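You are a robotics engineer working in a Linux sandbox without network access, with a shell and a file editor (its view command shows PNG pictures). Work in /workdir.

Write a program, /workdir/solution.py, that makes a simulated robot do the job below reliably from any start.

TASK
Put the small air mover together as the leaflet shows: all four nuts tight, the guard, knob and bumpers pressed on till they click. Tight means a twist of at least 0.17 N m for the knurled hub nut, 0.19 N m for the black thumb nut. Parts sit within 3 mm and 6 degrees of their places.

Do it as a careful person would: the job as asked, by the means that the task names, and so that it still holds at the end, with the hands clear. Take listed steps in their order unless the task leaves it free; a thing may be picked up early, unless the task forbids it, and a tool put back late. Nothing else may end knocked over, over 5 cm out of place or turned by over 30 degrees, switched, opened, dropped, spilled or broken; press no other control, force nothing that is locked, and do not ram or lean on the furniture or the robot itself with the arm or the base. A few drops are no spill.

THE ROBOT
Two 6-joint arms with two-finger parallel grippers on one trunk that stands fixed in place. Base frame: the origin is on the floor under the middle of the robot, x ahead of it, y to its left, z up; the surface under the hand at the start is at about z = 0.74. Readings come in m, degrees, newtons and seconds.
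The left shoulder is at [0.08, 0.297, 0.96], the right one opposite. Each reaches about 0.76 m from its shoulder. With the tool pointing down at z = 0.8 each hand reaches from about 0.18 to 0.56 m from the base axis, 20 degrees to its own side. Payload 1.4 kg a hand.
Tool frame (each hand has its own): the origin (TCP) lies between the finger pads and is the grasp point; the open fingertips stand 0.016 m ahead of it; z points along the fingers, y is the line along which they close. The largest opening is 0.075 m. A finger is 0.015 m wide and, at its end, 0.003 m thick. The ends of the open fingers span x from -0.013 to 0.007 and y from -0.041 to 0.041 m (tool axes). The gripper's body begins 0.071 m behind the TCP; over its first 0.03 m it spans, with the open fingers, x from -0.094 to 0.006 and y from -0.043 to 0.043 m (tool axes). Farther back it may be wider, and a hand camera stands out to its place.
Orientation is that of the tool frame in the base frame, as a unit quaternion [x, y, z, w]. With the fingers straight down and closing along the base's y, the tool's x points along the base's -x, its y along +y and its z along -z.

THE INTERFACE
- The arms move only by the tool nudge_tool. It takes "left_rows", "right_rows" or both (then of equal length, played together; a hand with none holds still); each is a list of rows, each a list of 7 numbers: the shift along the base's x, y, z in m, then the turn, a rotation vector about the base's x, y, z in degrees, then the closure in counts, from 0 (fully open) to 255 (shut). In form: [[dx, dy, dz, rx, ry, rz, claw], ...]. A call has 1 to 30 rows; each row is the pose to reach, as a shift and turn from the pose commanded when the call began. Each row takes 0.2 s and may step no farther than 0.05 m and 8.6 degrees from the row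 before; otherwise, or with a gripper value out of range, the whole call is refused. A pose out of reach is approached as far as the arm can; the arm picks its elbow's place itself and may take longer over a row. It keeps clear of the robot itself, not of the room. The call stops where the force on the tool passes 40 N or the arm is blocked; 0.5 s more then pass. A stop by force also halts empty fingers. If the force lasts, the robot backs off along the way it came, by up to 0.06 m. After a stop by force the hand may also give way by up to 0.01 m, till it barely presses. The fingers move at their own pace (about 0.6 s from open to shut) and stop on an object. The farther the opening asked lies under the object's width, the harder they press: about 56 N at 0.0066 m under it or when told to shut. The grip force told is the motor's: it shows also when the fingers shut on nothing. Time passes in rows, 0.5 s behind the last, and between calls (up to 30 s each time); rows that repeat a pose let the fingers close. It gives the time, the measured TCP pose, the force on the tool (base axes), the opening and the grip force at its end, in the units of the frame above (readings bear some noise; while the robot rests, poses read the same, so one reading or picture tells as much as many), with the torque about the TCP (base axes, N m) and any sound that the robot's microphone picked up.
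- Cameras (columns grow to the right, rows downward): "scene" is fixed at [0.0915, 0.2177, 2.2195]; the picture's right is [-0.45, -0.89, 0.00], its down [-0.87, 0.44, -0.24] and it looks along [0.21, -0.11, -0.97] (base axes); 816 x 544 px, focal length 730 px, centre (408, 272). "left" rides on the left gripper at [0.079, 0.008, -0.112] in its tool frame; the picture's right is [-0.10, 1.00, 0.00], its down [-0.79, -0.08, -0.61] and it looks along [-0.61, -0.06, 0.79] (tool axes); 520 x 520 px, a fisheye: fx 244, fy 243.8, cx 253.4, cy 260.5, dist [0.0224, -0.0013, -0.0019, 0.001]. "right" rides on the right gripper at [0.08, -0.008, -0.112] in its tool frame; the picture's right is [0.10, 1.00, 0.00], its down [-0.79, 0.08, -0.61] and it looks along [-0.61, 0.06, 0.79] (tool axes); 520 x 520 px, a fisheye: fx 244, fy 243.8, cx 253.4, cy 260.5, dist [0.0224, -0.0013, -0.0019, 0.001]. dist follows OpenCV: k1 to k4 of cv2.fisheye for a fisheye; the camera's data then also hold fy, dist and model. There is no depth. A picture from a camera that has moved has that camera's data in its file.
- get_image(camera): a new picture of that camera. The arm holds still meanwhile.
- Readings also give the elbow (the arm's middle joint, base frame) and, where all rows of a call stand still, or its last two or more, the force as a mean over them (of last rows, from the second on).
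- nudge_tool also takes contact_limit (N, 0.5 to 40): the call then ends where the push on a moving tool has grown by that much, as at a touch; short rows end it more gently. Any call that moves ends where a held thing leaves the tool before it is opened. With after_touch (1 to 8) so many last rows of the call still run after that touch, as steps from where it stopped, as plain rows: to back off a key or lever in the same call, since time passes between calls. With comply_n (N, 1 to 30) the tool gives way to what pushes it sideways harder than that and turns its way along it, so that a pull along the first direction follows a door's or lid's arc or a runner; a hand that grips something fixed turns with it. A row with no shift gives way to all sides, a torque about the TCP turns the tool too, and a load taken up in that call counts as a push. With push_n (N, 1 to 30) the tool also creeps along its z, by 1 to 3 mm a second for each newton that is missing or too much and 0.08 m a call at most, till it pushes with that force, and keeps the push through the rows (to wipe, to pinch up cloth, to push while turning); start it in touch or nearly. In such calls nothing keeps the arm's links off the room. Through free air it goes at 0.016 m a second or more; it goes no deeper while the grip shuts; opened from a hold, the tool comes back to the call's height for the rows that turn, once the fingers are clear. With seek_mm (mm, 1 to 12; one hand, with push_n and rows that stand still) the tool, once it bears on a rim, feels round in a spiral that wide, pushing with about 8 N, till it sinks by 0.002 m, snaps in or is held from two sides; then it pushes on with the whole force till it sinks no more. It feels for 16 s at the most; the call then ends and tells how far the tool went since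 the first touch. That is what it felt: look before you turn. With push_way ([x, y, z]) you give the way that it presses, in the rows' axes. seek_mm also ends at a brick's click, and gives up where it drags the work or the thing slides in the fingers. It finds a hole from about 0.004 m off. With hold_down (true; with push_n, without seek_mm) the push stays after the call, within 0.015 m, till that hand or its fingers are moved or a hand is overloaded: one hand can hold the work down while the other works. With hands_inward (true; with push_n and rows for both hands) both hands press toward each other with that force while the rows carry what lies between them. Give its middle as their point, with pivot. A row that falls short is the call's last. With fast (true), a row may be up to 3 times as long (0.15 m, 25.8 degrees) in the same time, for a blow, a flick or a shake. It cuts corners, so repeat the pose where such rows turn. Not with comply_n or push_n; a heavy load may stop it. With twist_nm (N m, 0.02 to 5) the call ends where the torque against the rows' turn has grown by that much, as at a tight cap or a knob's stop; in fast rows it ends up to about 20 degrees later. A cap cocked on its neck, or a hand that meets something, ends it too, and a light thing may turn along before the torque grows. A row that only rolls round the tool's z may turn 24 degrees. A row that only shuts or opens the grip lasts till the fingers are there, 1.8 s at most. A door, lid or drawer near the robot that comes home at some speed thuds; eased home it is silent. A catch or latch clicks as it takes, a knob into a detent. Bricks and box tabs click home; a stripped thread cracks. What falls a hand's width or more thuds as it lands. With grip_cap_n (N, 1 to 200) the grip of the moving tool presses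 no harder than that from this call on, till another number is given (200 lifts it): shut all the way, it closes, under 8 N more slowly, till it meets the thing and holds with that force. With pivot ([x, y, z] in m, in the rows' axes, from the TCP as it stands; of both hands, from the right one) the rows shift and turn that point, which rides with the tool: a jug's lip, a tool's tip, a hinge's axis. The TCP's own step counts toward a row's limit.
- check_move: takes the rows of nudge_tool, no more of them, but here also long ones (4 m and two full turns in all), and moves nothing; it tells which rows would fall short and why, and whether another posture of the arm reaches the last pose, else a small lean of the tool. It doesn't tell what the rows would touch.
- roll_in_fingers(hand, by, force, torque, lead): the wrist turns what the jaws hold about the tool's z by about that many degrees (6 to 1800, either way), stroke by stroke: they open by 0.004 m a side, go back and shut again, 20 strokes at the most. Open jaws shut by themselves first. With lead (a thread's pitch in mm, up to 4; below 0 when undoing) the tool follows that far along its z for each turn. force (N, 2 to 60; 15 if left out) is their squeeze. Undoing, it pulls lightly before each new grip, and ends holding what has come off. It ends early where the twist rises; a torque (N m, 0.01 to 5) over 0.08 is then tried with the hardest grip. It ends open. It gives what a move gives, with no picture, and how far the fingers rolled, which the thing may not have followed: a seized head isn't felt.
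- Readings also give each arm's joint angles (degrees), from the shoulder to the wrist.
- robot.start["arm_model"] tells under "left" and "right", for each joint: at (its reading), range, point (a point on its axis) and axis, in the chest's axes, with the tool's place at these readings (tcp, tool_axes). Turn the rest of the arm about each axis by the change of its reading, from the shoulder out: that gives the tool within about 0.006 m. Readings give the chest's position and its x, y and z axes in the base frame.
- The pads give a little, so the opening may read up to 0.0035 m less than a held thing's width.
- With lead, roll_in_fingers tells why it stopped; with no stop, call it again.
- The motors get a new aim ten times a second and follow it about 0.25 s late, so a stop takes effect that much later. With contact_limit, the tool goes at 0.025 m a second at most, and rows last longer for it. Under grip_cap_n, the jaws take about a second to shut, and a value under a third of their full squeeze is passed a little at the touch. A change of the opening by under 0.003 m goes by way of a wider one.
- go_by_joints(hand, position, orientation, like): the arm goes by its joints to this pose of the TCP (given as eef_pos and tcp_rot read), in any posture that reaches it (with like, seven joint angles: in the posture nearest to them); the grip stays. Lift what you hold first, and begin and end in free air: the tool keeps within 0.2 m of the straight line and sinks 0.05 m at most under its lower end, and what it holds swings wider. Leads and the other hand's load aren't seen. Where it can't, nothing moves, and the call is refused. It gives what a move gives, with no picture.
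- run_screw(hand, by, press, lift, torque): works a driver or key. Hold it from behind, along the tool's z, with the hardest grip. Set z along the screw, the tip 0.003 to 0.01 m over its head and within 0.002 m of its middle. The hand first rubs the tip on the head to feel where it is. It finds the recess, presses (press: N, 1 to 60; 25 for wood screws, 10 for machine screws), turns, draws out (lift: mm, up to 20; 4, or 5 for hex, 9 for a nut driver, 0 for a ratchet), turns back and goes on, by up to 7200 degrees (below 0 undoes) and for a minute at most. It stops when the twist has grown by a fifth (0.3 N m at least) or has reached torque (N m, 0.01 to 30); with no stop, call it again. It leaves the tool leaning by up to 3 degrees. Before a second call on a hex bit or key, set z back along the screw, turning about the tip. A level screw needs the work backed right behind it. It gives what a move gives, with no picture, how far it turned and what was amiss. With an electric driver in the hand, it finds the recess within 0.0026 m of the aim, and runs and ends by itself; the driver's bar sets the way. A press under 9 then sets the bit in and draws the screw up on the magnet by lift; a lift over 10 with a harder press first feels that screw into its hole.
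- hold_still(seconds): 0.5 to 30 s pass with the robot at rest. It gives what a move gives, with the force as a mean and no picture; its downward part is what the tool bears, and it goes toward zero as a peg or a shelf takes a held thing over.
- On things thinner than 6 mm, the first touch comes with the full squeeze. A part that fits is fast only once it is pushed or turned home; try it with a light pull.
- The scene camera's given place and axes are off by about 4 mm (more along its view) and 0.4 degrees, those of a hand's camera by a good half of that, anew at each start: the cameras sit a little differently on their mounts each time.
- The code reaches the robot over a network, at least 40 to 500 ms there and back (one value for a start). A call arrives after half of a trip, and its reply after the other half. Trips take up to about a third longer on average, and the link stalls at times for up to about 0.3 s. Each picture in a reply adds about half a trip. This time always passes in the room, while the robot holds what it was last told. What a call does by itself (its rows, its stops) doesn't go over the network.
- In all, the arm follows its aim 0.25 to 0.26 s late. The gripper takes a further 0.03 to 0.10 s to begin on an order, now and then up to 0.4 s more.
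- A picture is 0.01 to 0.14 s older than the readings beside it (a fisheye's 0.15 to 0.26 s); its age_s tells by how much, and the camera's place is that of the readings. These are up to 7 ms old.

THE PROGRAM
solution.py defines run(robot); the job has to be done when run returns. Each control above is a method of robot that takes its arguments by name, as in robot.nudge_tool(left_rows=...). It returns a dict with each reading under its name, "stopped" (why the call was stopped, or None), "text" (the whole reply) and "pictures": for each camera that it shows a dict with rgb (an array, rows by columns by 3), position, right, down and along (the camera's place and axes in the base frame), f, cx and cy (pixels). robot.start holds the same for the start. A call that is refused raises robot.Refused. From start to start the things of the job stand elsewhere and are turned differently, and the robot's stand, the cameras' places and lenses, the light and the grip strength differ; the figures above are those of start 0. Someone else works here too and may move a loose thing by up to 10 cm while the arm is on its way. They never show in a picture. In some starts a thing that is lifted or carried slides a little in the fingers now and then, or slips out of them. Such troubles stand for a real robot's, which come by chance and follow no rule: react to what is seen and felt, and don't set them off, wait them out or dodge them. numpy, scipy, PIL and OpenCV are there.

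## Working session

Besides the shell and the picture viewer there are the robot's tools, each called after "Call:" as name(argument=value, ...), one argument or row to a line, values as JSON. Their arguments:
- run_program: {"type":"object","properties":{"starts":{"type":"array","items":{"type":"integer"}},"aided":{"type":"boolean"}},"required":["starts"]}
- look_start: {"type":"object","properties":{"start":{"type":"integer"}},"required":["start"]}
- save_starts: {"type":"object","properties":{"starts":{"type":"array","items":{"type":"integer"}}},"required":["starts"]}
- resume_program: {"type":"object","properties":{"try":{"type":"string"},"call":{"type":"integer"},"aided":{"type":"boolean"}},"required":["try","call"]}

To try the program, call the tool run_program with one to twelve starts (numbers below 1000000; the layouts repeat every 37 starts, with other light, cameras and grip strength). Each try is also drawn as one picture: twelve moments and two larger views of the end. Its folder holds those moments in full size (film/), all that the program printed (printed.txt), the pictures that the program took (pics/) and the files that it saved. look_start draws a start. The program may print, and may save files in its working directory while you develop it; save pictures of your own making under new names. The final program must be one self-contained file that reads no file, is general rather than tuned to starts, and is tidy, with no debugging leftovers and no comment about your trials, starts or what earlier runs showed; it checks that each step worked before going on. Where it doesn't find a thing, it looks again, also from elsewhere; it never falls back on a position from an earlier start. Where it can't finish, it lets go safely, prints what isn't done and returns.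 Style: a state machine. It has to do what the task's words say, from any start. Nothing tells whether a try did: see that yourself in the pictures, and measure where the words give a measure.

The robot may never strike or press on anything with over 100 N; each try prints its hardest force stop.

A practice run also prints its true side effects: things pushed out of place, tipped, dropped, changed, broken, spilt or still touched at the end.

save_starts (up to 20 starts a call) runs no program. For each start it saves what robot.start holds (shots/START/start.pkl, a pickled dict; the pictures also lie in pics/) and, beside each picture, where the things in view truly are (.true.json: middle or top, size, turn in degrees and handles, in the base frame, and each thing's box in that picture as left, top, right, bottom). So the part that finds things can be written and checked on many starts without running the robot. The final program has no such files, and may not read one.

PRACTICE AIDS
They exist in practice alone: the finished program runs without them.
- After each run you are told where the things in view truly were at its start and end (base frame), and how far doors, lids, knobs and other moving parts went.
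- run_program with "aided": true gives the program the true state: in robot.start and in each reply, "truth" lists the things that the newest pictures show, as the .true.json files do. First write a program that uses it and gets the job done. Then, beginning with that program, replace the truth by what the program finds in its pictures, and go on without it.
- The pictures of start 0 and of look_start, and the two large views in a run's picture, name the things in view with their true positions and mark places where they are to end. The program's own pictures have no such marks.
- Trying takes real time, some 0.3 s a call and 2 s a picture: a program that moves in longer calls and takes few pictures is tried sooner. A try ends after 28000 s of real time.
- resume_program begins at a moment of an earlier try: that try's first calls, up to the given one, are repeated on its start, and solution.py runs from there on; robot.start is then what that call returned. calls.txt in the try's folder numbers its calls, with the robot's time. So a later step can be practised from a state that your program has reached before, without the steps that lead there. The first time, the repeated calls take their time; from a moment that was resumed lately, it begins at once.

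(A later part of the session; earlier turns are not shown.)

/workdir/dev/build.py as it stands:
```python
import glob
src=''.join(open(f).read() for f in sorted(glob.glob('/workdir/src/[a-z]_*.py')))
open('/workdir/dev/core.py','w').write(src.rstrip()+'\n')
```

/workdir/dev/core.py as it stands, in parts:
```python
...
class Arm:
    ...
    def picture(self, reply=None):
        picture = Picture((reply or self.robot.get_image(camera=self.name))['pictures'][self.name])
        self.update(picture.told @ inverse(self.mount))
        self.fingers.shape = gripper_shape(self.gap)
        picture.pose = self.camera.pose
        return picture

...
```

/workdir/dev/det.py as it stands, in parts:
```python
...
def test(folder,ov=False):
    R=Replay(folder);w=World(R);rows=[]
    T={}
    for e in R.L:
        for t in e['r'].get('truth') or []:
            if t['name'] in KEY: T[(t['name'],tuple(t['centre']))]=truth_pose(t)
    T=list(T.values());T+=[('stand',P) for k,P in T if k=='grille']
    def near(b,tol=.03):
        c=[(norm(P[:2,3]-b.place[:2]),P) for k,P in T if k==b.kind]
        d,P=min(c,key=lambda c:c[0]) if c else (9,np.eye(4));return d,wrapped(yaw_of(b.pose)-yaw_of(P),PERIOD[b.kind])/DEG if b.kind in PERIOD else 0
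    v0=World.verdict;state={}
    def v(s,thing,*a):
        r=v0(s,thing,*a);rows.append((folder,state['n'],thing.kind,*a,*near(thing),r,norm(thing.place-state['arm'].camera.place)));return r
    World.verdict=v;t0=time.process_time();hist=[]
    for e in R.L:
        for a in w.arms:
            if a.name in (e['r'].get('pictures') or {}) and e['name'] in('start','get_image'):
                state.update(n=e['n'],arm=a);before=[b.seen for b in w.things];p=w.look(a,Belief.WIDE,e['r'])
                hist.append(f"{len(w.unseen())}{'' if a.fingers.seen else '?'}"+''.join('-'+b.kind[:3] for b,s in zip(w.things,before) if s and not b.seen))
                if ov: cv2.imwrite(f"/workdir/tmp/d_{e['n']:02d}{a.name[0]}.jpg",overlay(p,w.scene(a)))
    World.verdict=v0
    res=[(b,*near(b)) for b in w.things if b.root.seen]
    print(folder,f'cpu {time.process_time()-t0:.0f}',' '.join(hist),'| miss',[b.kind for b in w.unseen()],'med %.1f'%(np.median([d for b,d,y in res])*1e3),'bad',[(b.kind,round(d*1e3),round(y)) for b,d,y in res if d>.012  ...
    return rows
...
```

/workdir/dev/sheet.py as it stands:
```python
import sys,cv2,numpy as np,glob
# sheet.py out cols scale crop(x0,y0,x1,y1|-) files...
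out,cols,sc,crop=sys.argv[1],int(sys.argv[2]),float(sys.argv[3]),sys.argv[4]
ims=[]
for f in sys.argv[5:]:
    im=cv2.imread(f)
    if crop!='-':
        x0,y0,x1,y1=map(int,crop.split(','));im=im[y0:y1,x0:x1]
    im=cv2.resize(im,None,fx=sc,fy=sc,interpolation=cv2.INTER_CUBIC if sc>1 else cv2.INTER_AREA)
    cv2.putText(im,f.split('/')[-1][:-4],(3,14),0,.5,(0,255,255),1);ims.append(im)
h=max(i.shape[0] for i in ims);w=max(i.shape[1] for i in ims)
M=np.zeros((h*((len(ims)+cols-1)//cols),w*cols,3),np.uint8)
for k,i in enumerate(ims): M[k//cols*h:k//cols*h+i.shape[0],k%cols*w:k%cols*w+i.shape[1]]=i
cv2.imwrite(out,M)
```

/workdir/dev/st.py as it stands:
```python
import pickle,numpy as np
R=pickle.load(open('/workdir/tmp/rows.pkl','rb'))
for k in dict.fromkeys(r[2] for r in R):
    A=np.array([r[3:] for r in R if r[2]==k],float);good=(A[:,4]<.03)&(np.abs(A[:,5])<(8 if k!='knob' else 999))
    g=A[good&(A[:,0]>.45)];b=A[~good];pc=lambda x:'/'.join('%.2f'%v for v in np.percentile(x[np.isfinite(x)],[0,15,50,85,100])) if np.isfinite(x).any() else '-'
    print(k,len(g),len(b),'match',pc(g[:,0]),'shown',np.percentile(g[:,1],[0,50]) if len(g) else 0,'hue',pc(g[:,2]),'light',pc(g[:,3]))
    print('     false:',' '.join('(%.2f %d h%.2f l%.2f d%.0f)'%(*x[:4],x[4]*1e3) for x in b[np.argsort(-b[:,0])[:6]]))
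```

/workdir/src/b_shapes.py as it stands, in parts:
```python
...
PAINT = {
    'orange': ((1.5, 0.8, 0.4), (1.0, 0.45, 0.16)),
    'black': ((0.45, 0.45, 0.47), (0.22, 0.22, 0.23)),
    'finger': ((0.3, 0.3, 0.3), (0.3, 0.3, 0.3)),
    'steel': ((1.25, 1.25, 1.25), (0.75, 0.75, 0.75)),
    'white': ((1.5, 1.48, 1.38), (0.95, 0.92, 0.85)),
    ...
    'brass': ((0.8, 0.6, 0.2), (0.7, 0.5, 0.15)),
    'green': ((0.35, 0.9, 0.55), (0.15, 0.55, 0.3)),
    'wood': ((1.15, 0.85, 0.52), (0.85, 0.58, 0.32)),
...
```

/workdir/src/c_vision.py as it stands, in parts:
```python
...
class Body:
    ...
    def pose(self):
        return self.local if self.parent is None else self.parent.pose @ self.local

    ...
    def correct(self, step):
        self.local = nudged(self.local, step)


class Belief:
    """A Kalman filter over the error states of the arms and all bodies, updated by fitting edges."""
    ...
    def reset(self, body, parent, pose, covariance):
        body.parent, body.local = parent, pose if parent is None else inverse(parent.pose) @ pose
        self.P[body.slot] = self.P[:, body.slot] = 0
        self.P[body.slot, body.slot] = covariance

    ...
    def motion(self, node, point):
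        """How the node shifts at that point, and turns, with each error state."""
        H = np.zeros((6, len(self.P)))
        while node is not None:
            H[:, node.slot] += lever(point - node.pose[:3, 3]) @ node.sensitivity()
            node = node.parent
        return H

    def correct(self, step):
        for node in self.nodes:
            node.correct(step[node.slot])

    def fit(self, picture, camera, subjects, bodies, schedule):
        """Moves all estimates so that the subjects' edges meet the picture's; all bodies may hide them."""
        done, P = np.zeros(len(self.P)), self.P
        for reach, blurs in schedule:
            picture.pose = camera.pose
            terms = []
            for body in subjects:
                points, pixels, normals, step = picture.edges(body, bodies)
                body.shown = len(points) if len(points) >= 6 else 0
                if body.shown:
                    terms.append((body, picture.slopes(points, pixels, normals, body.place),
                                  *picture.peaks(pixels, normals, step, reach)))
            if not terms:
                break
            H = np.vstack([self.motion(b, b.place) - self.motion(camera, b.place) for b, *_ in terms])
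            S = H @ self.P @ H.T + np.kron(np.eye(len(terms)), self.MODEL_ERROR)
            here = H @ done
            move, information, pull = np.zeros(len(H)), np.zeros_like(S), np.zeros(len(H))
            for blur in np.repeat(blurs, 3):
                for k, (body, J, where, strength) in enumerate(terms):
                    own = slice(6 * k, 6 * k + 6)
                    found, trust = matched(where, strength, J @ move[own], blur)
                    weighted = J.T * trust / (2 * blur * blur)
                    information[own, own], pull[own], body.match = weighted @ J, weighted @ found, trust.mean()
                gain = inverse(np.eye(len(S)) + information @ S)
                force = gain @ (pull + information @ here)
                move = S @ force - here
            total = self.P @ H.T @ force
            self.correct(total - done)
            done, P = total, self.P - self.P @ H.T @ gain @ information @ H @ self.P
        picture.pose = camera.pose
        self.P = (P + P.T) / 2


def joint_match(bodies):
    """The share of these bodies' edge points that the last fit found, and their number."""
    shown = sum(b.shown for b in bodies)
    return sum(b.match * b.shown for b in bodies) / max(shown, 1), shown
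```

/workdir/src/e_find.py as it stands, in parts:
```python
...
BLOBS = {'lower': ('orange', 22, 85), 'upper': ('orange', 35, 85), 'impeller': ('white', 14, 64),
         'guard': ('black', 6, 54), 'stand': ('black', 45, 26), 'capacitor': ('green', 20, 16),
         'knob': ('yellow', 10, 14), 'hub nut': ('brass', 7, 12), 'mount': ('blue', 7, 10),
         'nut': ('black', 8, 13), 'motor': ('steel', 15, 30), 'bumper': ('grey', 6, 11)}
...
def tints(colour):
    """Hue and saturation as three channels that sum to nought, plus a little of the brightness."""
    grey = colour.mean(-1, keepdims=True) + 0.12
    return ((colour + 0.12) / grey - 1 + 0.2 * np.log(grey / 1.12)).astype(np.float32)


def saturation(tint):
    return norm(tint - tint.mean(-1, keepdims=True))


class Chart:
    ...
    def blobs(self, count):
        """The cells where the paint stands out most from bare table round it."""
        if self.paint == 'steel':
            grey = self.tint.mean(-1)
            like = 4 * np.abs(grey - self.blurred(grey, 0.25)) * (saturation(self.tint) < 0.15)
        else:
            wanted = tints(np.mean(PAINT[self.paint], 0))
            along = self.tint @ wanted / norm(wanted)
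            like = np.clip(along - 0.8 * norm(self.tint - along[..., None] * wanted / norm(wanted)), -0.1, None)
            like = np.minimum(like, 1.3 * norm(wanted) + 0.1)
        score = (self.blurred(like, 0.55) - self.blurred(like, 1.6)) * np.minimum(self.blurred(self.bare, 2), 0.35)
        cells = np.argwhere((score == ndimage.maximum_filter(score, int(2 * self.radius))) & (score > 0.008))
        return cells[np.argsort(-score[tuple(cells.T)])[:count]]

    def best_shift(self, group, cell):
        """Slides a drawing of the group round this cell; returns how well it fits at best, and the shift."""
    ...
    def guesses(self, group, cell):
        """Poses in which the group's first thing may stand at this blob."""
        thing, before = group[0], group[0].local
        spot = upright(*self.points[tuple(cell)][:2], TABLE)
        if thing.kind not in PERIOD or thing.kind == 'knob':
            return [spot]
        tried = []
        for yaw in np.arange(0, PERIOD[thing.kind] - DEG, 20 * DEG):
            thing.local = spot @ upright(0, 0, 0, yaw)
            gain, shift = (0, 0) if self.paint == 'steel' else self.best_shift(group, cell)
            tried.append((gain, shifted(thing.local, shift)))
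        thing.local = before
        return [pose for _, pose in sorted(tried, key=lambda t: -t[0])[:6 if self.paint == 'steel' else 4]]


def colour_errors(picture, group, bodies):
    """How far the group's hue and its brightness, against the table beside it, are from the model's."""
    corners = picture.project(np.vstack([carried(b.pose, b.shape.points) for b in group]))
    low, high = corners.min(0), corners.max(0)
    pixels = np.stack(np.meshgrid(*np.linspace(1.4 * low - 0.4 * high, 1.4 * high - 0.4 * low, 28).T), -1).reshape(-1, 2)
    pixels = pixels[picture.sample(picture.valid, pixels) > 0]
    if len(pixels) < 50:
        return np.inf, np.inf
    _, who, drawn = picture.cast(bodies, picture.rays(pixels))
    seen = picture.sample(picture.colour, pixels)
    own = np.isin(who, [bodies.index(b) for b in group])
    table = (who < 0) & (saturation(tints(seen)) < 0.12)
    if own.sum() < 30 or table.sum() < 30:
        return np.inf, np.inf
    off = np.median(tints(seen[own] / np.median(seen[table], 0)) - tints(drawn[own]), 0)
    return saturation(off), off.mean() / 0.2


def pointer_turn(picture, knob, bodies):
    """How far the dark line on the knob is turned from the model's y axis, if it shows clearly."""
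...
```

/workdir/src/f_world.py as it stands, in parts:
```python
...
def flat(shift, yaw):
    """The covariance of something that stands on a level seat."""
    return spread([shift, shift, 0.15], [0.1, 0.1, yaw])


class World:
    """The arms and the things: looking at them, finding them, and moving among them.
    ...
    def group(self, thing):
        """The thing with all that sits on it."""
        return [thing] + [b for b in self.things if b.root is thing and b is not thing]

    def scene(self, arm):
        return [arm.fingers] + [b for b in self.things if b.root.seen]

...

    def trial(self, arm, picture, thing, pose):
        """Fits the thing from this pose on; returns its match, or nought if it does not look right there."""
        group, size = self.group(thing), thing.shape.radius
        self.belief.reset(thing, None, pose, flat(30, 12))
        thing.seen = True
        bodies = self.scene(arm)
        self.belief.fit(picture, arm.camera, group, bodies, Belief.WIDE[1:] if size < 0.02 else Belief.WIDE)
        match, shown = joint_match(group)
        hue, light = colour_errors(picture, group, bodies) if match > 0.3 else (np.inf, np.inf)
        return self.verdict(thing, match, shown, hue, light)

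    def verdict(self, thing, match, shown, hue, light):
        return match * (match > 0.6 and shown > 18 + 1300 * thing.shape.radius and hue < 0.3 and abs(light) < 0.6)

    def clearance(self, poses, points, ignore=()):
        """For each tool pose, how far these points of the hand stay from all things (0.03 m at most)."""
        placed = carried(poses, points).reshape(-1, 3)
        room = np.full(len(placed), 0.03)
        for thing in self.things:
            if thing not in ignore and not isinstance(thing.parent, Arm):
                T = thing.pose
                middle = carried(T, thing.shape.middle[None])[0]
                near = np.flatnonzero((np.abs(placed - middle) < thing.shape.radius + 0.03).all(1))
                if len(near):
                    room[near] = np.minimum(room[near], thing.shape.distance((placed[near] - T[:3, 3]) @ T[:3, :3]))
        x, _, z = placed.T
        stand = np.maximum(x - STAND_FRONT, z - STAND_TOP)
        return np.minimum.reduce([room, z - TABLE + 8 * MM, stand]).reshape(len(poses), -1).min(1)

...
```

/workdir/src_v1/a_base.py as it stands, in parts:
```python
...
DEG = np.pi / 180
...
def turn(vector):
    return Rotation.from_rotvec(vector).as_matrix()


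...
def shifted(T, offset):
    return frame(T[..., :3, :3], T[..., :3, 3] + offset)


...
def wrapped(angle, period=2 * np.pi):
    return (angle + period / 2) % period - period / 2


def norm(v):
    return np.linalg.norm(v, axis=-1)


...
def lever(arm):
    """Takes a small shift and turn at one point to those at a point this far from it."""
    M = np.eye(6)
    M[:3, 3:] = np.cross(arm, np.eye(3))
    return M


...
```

View /workdir/v/a.png

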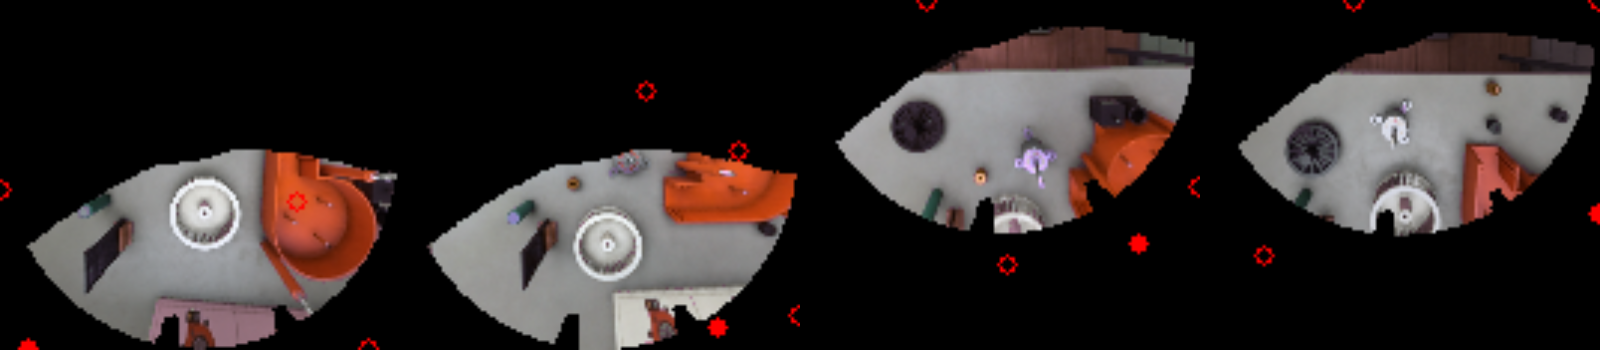

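```bash
cd /workdir; python - <<'E'
p='src/e_find.py';s=open(p).read()
s=s.replace("""            wanted = tints(np.mean(PAINT[self.paint], 0))
""","""            wanted = tints(np.mean(PAINT[self.paint], 0))
            wanted = wanted if saturation(wanted) > 0.1 else np.full(3, 0.1 * np.sign(wanted.mean()))
""")
s=s.replace("""        cells = np.argwhere(""","""        score *= cv2.GaussianBlur(self.open.astype(np.float32), (0, 0), 0.55 * self.radius) > 0.55
        cells = np.argwhere(""")
s=s.replace("(score > 0.008))","(score > 0.005))")
open(p,'w').write(s)
p='src/f_world.py';s=open(p).read()
s=s.replace("return match * (match > 0.6 and shown > 18 + 1300 * thing.shape.radius and hue < 0.3 and abs(light) < 0.6)",
"""enough = shown > 1300 * sum(b.shape.radius for b in self.group(thing))
        coloured = BLOBS[thing.kind][0] in ('orange', 'green', 'blue', 'yellow', 'brass')
        return match * (match > 0.71 and enough and hue < (0.45 if coloured else 0.1) and abs(light) < (0.8 if coloured else 0.4))""")
open(p,'w').write(s)
p='src/b_shapes.py';s=open(p).read()
s=s.replace("'green': ((0.35, 0.9, 0.55), (0.15, 0.55, 0.3)),","'green': ((0.4, 0.85, 0.6), (0.25, 0.58, 0.38)),")
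open(p,'w').write(s)
E
cd dev; python build.py; export OMP_NUM_THREADS=1 OPENBLAS_NUM_THREADS=1; time python det.py 2>&1 | tail -30 | cut -c1-250; python st.py | grep -A1 -E "^(imp|cap|hub|stand|bump|knob|guard)" | cut -c1-220
```

```text
014_start1 cpu 35 10 8 5 4 4 4 4 4 3 3 2 0 0 0 | miss [] med 4.0 bad [('bumper', 197, 0)]
014_start0 cpu 45 8 6 6 4 4 4 4 4 4 4 2 1 1 1 | miss ['bumper'] med 4.8 bad [('knob', 4, -24)]
014_start2 cpu 57 8 6 6 5 5 4 4 4 6-upp-nut 3 0 0 0 0 | miss [] med 10.8 bad [('lower', 13, 1), ('upper', 17, 1), ('knob', 15, -92), ('mount', 14, 0), ('nut', 13, 0), ('nut', 16, 0), ('bumper', 110, 0), ('bumper', 112, 0)]
014_start3 cpu 58 18 10 5 5 5 4 4 4 4 4 3 2 2 2 | miss ['nut', 'motor'] med 2.6 bad [('knob', 2, 139), ('bumper', 115, 0), ('bumper', 292, 0), ('bumper', 198, 0)]
014_start4 cpu 37 10 9 8 6 6 4 4 4 4 4 2 1 1 1 | miss ['bumper'] med 3.1 bad [('knob', 2, -7), ('bumper', 415, 0)]
014_start5 cpu 49 13 10 9 8 8 4 4 4 4 4 3 2 2 2 | miss ['impeller', 'bumper'] med 3.8 bad [('bumper', 493, 0)]
014_start6 cpu 59 15 12 9 9 7 5 5 5 5 5 2 0 0 0 | miss [] med 2.7 bad [('bumper', 764, 0), ('bumper', 762, 0), ('bumper', 181, 0)]
014_start7 cpu 38 10 7 5 4 4 2 2 2 2 2 0 0 0 0 | miss [] med 2.6 bad [('knob', 3, 160), ('bumper', 113, 0), ('bumper', 167, 0)]
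014_start9 cpu 53 12 11 9 8 7 7 7 5 4 4 1 0 0 0 | miss [] med 2.2 bad [('knob', 3, 86), ('bumper', 87, 0), ('bumper', 154, 0)]
014_start8 cpu 62 15 13 6 5 4 4 4 4 4 4 1 0 0 0 | miss [] med 4.8 bad [('bumper', 54, 0), ('bumper', 63, 0)]
014_start11 cpu 42 10 6 4 3 2 2 2 2 2 2 2 0 0 0 | miss [] med 1.8 bad [('bumper', 570, 0), ('bumper', 368, 0)]
014_start10 cpu 62 17 16 10 8 7 4 4 4 4 4 2 0 0 0 | miss [] med 5.5 bad [('knob', 4, 175), ('bumper', 310, 0), ('bumper', 203, 0)]
impeller 11 262 match 0.82/0.82/0.82/0.83/0.84 shown [158. 226.] hue 0.03/0.04/0.05/0.05/0.06 light -0.17/-0.08/-0.06/-0.04/-0.02
     false: (0.35 191 h0.01 l-0.08 d276) (0.34 236 h0.08 l-0.07 d327) (0.33 240 h0.05 l-0.11 d313) (0.33 201 h0.03 l0.13 d365) (0.32 240 h0.04 l-0.08 d368) (0.31 239 h0.04 l0.03 d230)
guard 14 237 match 0.68/0.73/0.78/0.80/0.81 shown [ 64.  128.5] hue 0.01/0.01/0.02/0.03/0.04 light -0.36/-0.21/-0.12/-0.04/-0.00
     false: (0.76 133 h0.02 l0.09 d31) (0.53 25 h0.29 l-0.02 d968) (0.50 34 hinf linf d887) (0.47 100 h0.03 l-0.28 d110) (0.45 70 h0.05 l-0.25 d156) (0.44 20 h0.30 l-0.30 d941)
stand 39 1473 match 0.77/0.81/0.83/0.86/0.86 shown [ 93. 141.] hue 0.01/0.01/0.02/0.03/0.05 light -0.11/-0.09/0.08/0.19/0.24
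     false: (0.67 31 hinf linf d654) (0.63 125 h0.14 l-0.20 d670) (0.60 126 h0.08 l-0.08 d668) (0.60 21 h0.03 l0.65 d533) (0.59 14 hinf linf d548) (0.58 62 h0.06 l0.29 d152)
capacitor 12 111 match 0.76/0.79/0.82/0.84/0.86 shown [61.  82.5] hue 0.06/0.08/0.11/0.17/0.25 light -0.12/-0.05/0.12/0.18/0.27
     false: (0.60 41 h0.48 l0.35 d610) (0.59 67 h0.42 l0.59 d287) (0.47 91 h0.44 l0.64 d444) (0.44 101 h0.44 l0.18 d475) (0.41 56 h0.41 l-0.01 d353) (0.40 102 h0.50 l0.17 d551)
knob 13 33 match 0.82/0.84/0.86/0.86/0.87 shown [30. 35.] hue 0.03/0.05/0.12/0.20/0.35 light -0.15/-0.07/0.04/0.11/0.27
     false: (0.56 40 h0.40 l0.07 d467) (0.38 36 h0.38 l-0.25 d485) (0.36 42 h0.48 l-0.10 d483) (0.31 40 h0.48 l-0.39 d498) (0.29 35 hinf linf d833) (0.23 35 hinf linf d385)
hub nut 17 99 match 0.52/0.70/0.78/0.83/0.85 shown [35. 42.] hue 0.13/0.18/0.23/0.43/0.56 light 0.04/0.10/0.37/0.73/0.80
     false: (0.53 42 h0.64 l0.26 d201) (0.52 42 h0.39 l0.15 d126) (0.49 43 h0.17 l0.42 d314) (0.46 42 h0.57 l0.12 d654) (0.45 42 h0.42 l-0.02 d187) (0.43 36 h0.43 l0.43 d491)
--
bumper 22 339 match 0.46/0.83/0.86/0.86/0.87 shown [10. 20.] hue 0.02/0.02/0.03/0.04/0.06 light -0.11/-0.02/0.03/0.05/0.24
     false: (0.87 26 h0.03 l0.07 d416) (0.87 19 h0.02 l0.07 d113) (0.87 18 h0.02 l0.04 d82) (0.87 23 h0.02 l0.07 d110) (0.87 18 h0.02 l0.04 d65) (0.86 26 h0.03 l-0.02 d218)
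real	5m13.043s
user	9m41.184s
sys	0m18.804s
```

```bash
cd /workdir/dev; export OMP_NUM_THREADS=1 OPENBLAS_NUM_THREADS=1; python -m cProfile -o /workdir/tmp/prof det.py 014_start5 | cut -c1-100; python - <<'E'
import pstats
pstats.Stats('/workdir/tmp/prof').sort_stats('cumtime').print_stats(22)
E
python sheet.py ../v/a.png 4 .38 - ../tmp/d_00r.jpg ../tmp/d_15r.jpg ../tmp/d_17r.jpg ../tmp/d_19r.jpg ../tmp/d_21r.jpg ../tmp/d_23r.jpg ../tmp/d_09l.jpg ../tmp/d_11l.jpg
```

```text
014_start5 cpu 68 13 10 9 8 8 4 4 4 4 4 3 2 2 2 | miss ['impeller', 'bumper'] med 3.8 bad [('bumper'
Mon Dec 21 18:32:36 2026    /workdir/tmp/prof

         8053720 function calls (8031564 primitive calls) in 71.844 seconds

   Ordered by: cumulative time
   List reduced from 2455 to 22 due to restriction <22>

   ncalls  tottime  percall  cumtime  percall filename:lineno(function)
    408/1    0.016    0.000   71.846   71.846 {built-in method builtins.exec}
        1    0.003    0.003   71.846   71.846 det.py:1(<module>)
        1    0.014    0.014   70.253   70.253 det.py:4(test)
       14    0.008    0.001   67.347    4.811 /workdir/dev/core.py:944(look)
      168    0.021    0.000   58.717    0.350 /workdir/dev/core.py:986(find)
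      495    3.849    0.008   58.655    0.118 /workdir/dev/core.py:579(fit)
      479    0.029    0.000   52.694    0.110 /workdir/dev/core.py:1003(trial)
     2871    1.201    0.000   31.792    0.011 /workdir/dev/core.py:452(edges)
     3433    4.479    0.001   27.911    0.008 /workdir/dev/core.py:410(cast)
     8176   15.855    0.002   22.423    0.003 /workdir/dev/core.py:236(cast)
     5108    0.306    0.000    7.853    0.002 /workdir/dev/core.py:567(motion)
     1876    0.101    0.000    5.418    0.003 /workdir/dev/core.py:575(correct)
     2618    0.084    0.000    5.278    0.002 /workdir/dev/core.py:690(sensitivity)
     2668    1.399    0.001    4.102    0.002 /workdir/dev/core.py:471(peaks)
     2620    0.112    0.000    4.058    0.002 /workdir/dev/core.py:685(jacobian)
   184550    3.574    0.000    3.574    0.000 {method 'reduce' of 'numpy.ufunc' objects}
    24528    3.119    0.000    3.501    0.000 /workdir/dev/core.py:245(hits)
    13662    1.332    0.000    3.083    0.000 /workdir/dev/core.py:392(project)
     3766    0.048    0.000    3.011    0.001 /workdir/dev/core.py:694(correct)
     9004    1.290    0.000    2.791    0.000 /workdir/dev/core.py:122(joints_for)
       14    0.265    0.019    2.674    0.191 /workdir/dev/harness.py:31(overlay)
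       70    0.089    0.001    2.658    0.038 /workdir/dev/core.py:802(__init__)
```

View /workdir/v/a.png

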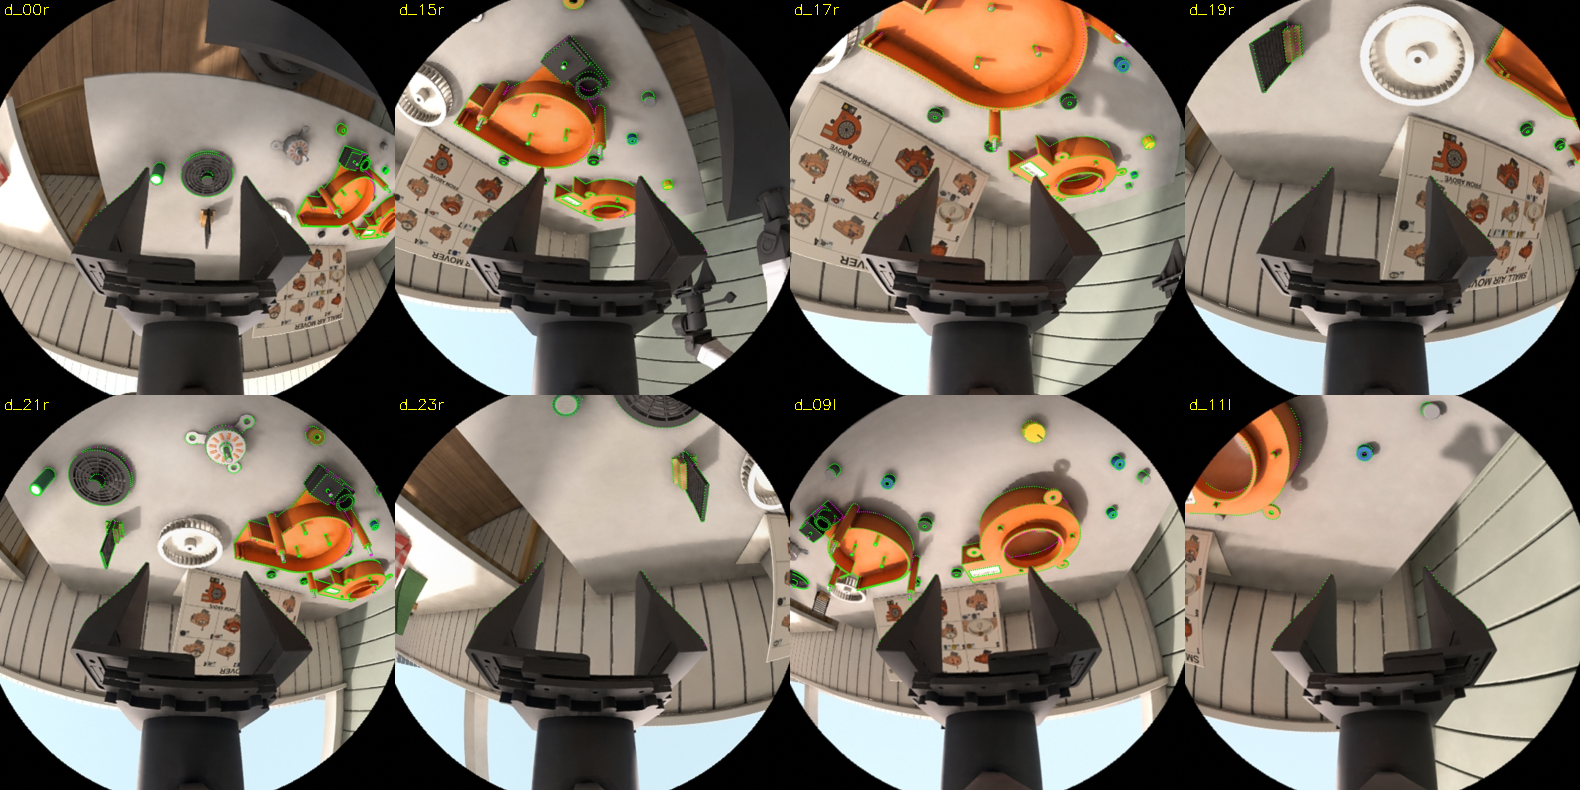

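```bash
cd /workdir; python - <<'E'
p='src/e_find.py';s=open(p).read()
s=s.replace("""        if self.paint == 'steel':
            grey""","""        if self.paint in ('steel', 'white'):
            grey""")
s=s.replace("""            wanted = wanted if saturation(wanted) > 0.1 else np.full(3, 0.1 * np.sign(wanted.mean()))
""","""            wanted = wanted if saturation(wanted) > 0.1 else np.full(3, -0.1)
""")
s=s.replace("""            gain, shift = (0, 0) if self.paint == 'steel' else self.best_shift(group, cell)
            tried.append((gain, shifted(thing.local, shift)))
""","""            gain, shift = (1, 0) if self.paint == 'steel' else self.best_shift(group, cell)
            if gain > 0:
                tried.append((gain, shifted(thing.local, shift)))
""")
s=s.replace("[:6 if self.paint == 'steel' else 4]]","[:6 if self.paint == 'steel' else 3]]")
open(p,'w').write(s)
p='src/f_world.py';s=open(p).read()
a=s.index("    def trial(");b=s.index("    def clearance(")
s=s[:a]+'''    def trial(self, arm, picture, thing, pose):
        """Fits the thing from this pose on; returns its match, or nought if it does not look right there."""
        self.belief.reset(thing, None, pose, flat(30, 12))
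        thing.seen, picture.pose = True, arm.camera.pose
        group, bodies = self.group(thing), self.scene(arm)
        coloured = saturation(tints(np.array(PAINT[BLOBS[thing.kind][0]][1]))) > 0.1
        limits = np.array([0.6, 0.85] if coloured else [0.12, 0.4])
        if (colour_errors(picture, group, bodies) > limits + [0.25, 0.45]).any():
            return 0
        self.belief.fit(picture, arm.camera, group, bodies, Belief.WIDE[int(thing.shape.radius < 0.02):], 0.5)
        match, shown = joint_match(group)
        if match < 0.7 or shown < 1050 * sum(b.shape.radius for b in group):
            return 0
        return match * (colour_errors(picture, group, bodies) < limits).all()

'''+s[b:]
open(p,'w').write(s)
p='src/e_find.py';s=open(p).read()
s=s.replace("    return saturation(off), off.mean() / 0.2","    return np.array([saturation(off), abs(off.mean()) / 0.2])")
s=s.replace("return np.inf, np.inf","return np.full(2, np.inf)")
open(p,'w').write(s)
p='src/c_vision.py';s=open(p).read()
s=s.replace("def fit(self, picture, camera, subjects, bodies, schedule):","def fit(self, picture, camera, subjects, bodies, schedule, hopeless=0.0):")
s=s.replace("""            H = np.vstack([self.motion(b, b.place) - self.motion(camera, b.place) for b, *_ in terms])
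""","""            eye = self.motion(camera, camera.place)
            H = np.vstack([self.motion(b, b.place) - lever(b.place - camera.place) @ eye for b, *_ in terms])
""")
s=s.replace("""information @ H @ self.P
""","""information @ H @ self.P
            if joint_match(subjects)[0] < hopeless:
                break
""")
s=s.replace("""        for node in self.nodes:
            node.correct(step[node.slot])
""","""        for node in self.nodes:
            if step[node.slot].any():
                node.correct(step[node.slot])
""")
open(p,'w').write(s)
p='src/a_base.py';s=open(p).read()
s=s.replace("""    return Rotation.from_rotvec(vector).as_matrix()
""","""    return cv2.Rodrigues(np.asarray(vector, float))[0]
""")
open(p,'w').write(s)
p='dev/det.py';s=open(p).read()
a=s.index("    v0=World.verdict");b=s.index("t0=time.process_time()")
s=s[:a]+"""    state={};pt=[]
    def pv(p,k,b):
        r=pointer_turn(p,k,b);pt.append('%d:%s'%(norm(k.place-p.pose[:3,3])*100,'-' if r is None else round(wrapped(near(k)[1]+r/DEG,360))));return r
    core.pointer_turn=pv
    """+s[b:]
s=s.replace("    World.verdict=v0\n","").replace("or abs(y)>5],","or abs(y)>5 if b.kind not in('knob','bumper')],' '.join(pt),")
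open(p,'w').write(s)
E
cd dev; python build.py; export OMP_NUM_THREADS=1 OPENBLAS_NUM_THREADS=1; time python det.py 2>&1 | tail -30 | cut -c1-280
```

```text
014_start1 cpu 16 9 5 3 2 2 2 2 2 1 1 0 0 0 0 | miss [] med 3.3 bad [] 29:2
014_start0 cpu 23 9 7 7 6 5 5 5 5 4 4 2 1 1 1 | miss ['bumper'] med 4.6 bad [] 
014_start2 cpu 23 10 8 6 5 4 3 3 3 5-upp-nut 3 1 0 0 0 | miss [] med 9.6 bad [('lower', 13, 1), ('upper', 19, 2), ('mount', 14, 0), ('nut', 13, 0), ('nut', 17, 0)] 
014_start3 cpu 27 18 11 6 5 5 4 4 4 4 4 3 2 2 2 | miss ['nut', 'motor'] med 2.5 bad [] 
014_start4 cpu 19 8 6 5 2 2 1 1 1 1 1 0 0 0 0 | miss [] med 3.9 bad [] 28:-5
014_start5 cpu 29 12 9 8 7 7 4 4 4 4 4 3 1 1 1 | miss ['bumper'] med 4.3 bad [] 27:3
014_start6 cpu 29 13 12 9 8 6 4 4 4 4 4 2 0 0 0 | miss [] med 3.2 bad [] 28:-4
014_start7 cpu 18 7 3 2 2 2 2 2 2 2 2 1 0 0 0 | miss [] med 3.4 bad [] 25:-
014_start8 cpu 28 13 10 5 4 4 4 4 4 4 4 2 0 0 0 | miss [] med 5.2 bad [] 28:0
014_start9 cpu 30 11 10 8 6 5 5 5 4 3 3 1 0 0 0 | miss [] med 2.4 bad [] 
014_start10 cpu 30 17 17 11 9 8 5 5 5 5 5 3 0 0 0 | miss [] med 3.9 bad [] 
014_start11 cpu 20 9 4 3 2 1 1 1 1 1 1 0 0 0 0 | miss [] med 1.7 bad [] 27:-1
real	2m34.129s
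user	4m41.792s
sys	0m11.127s
```

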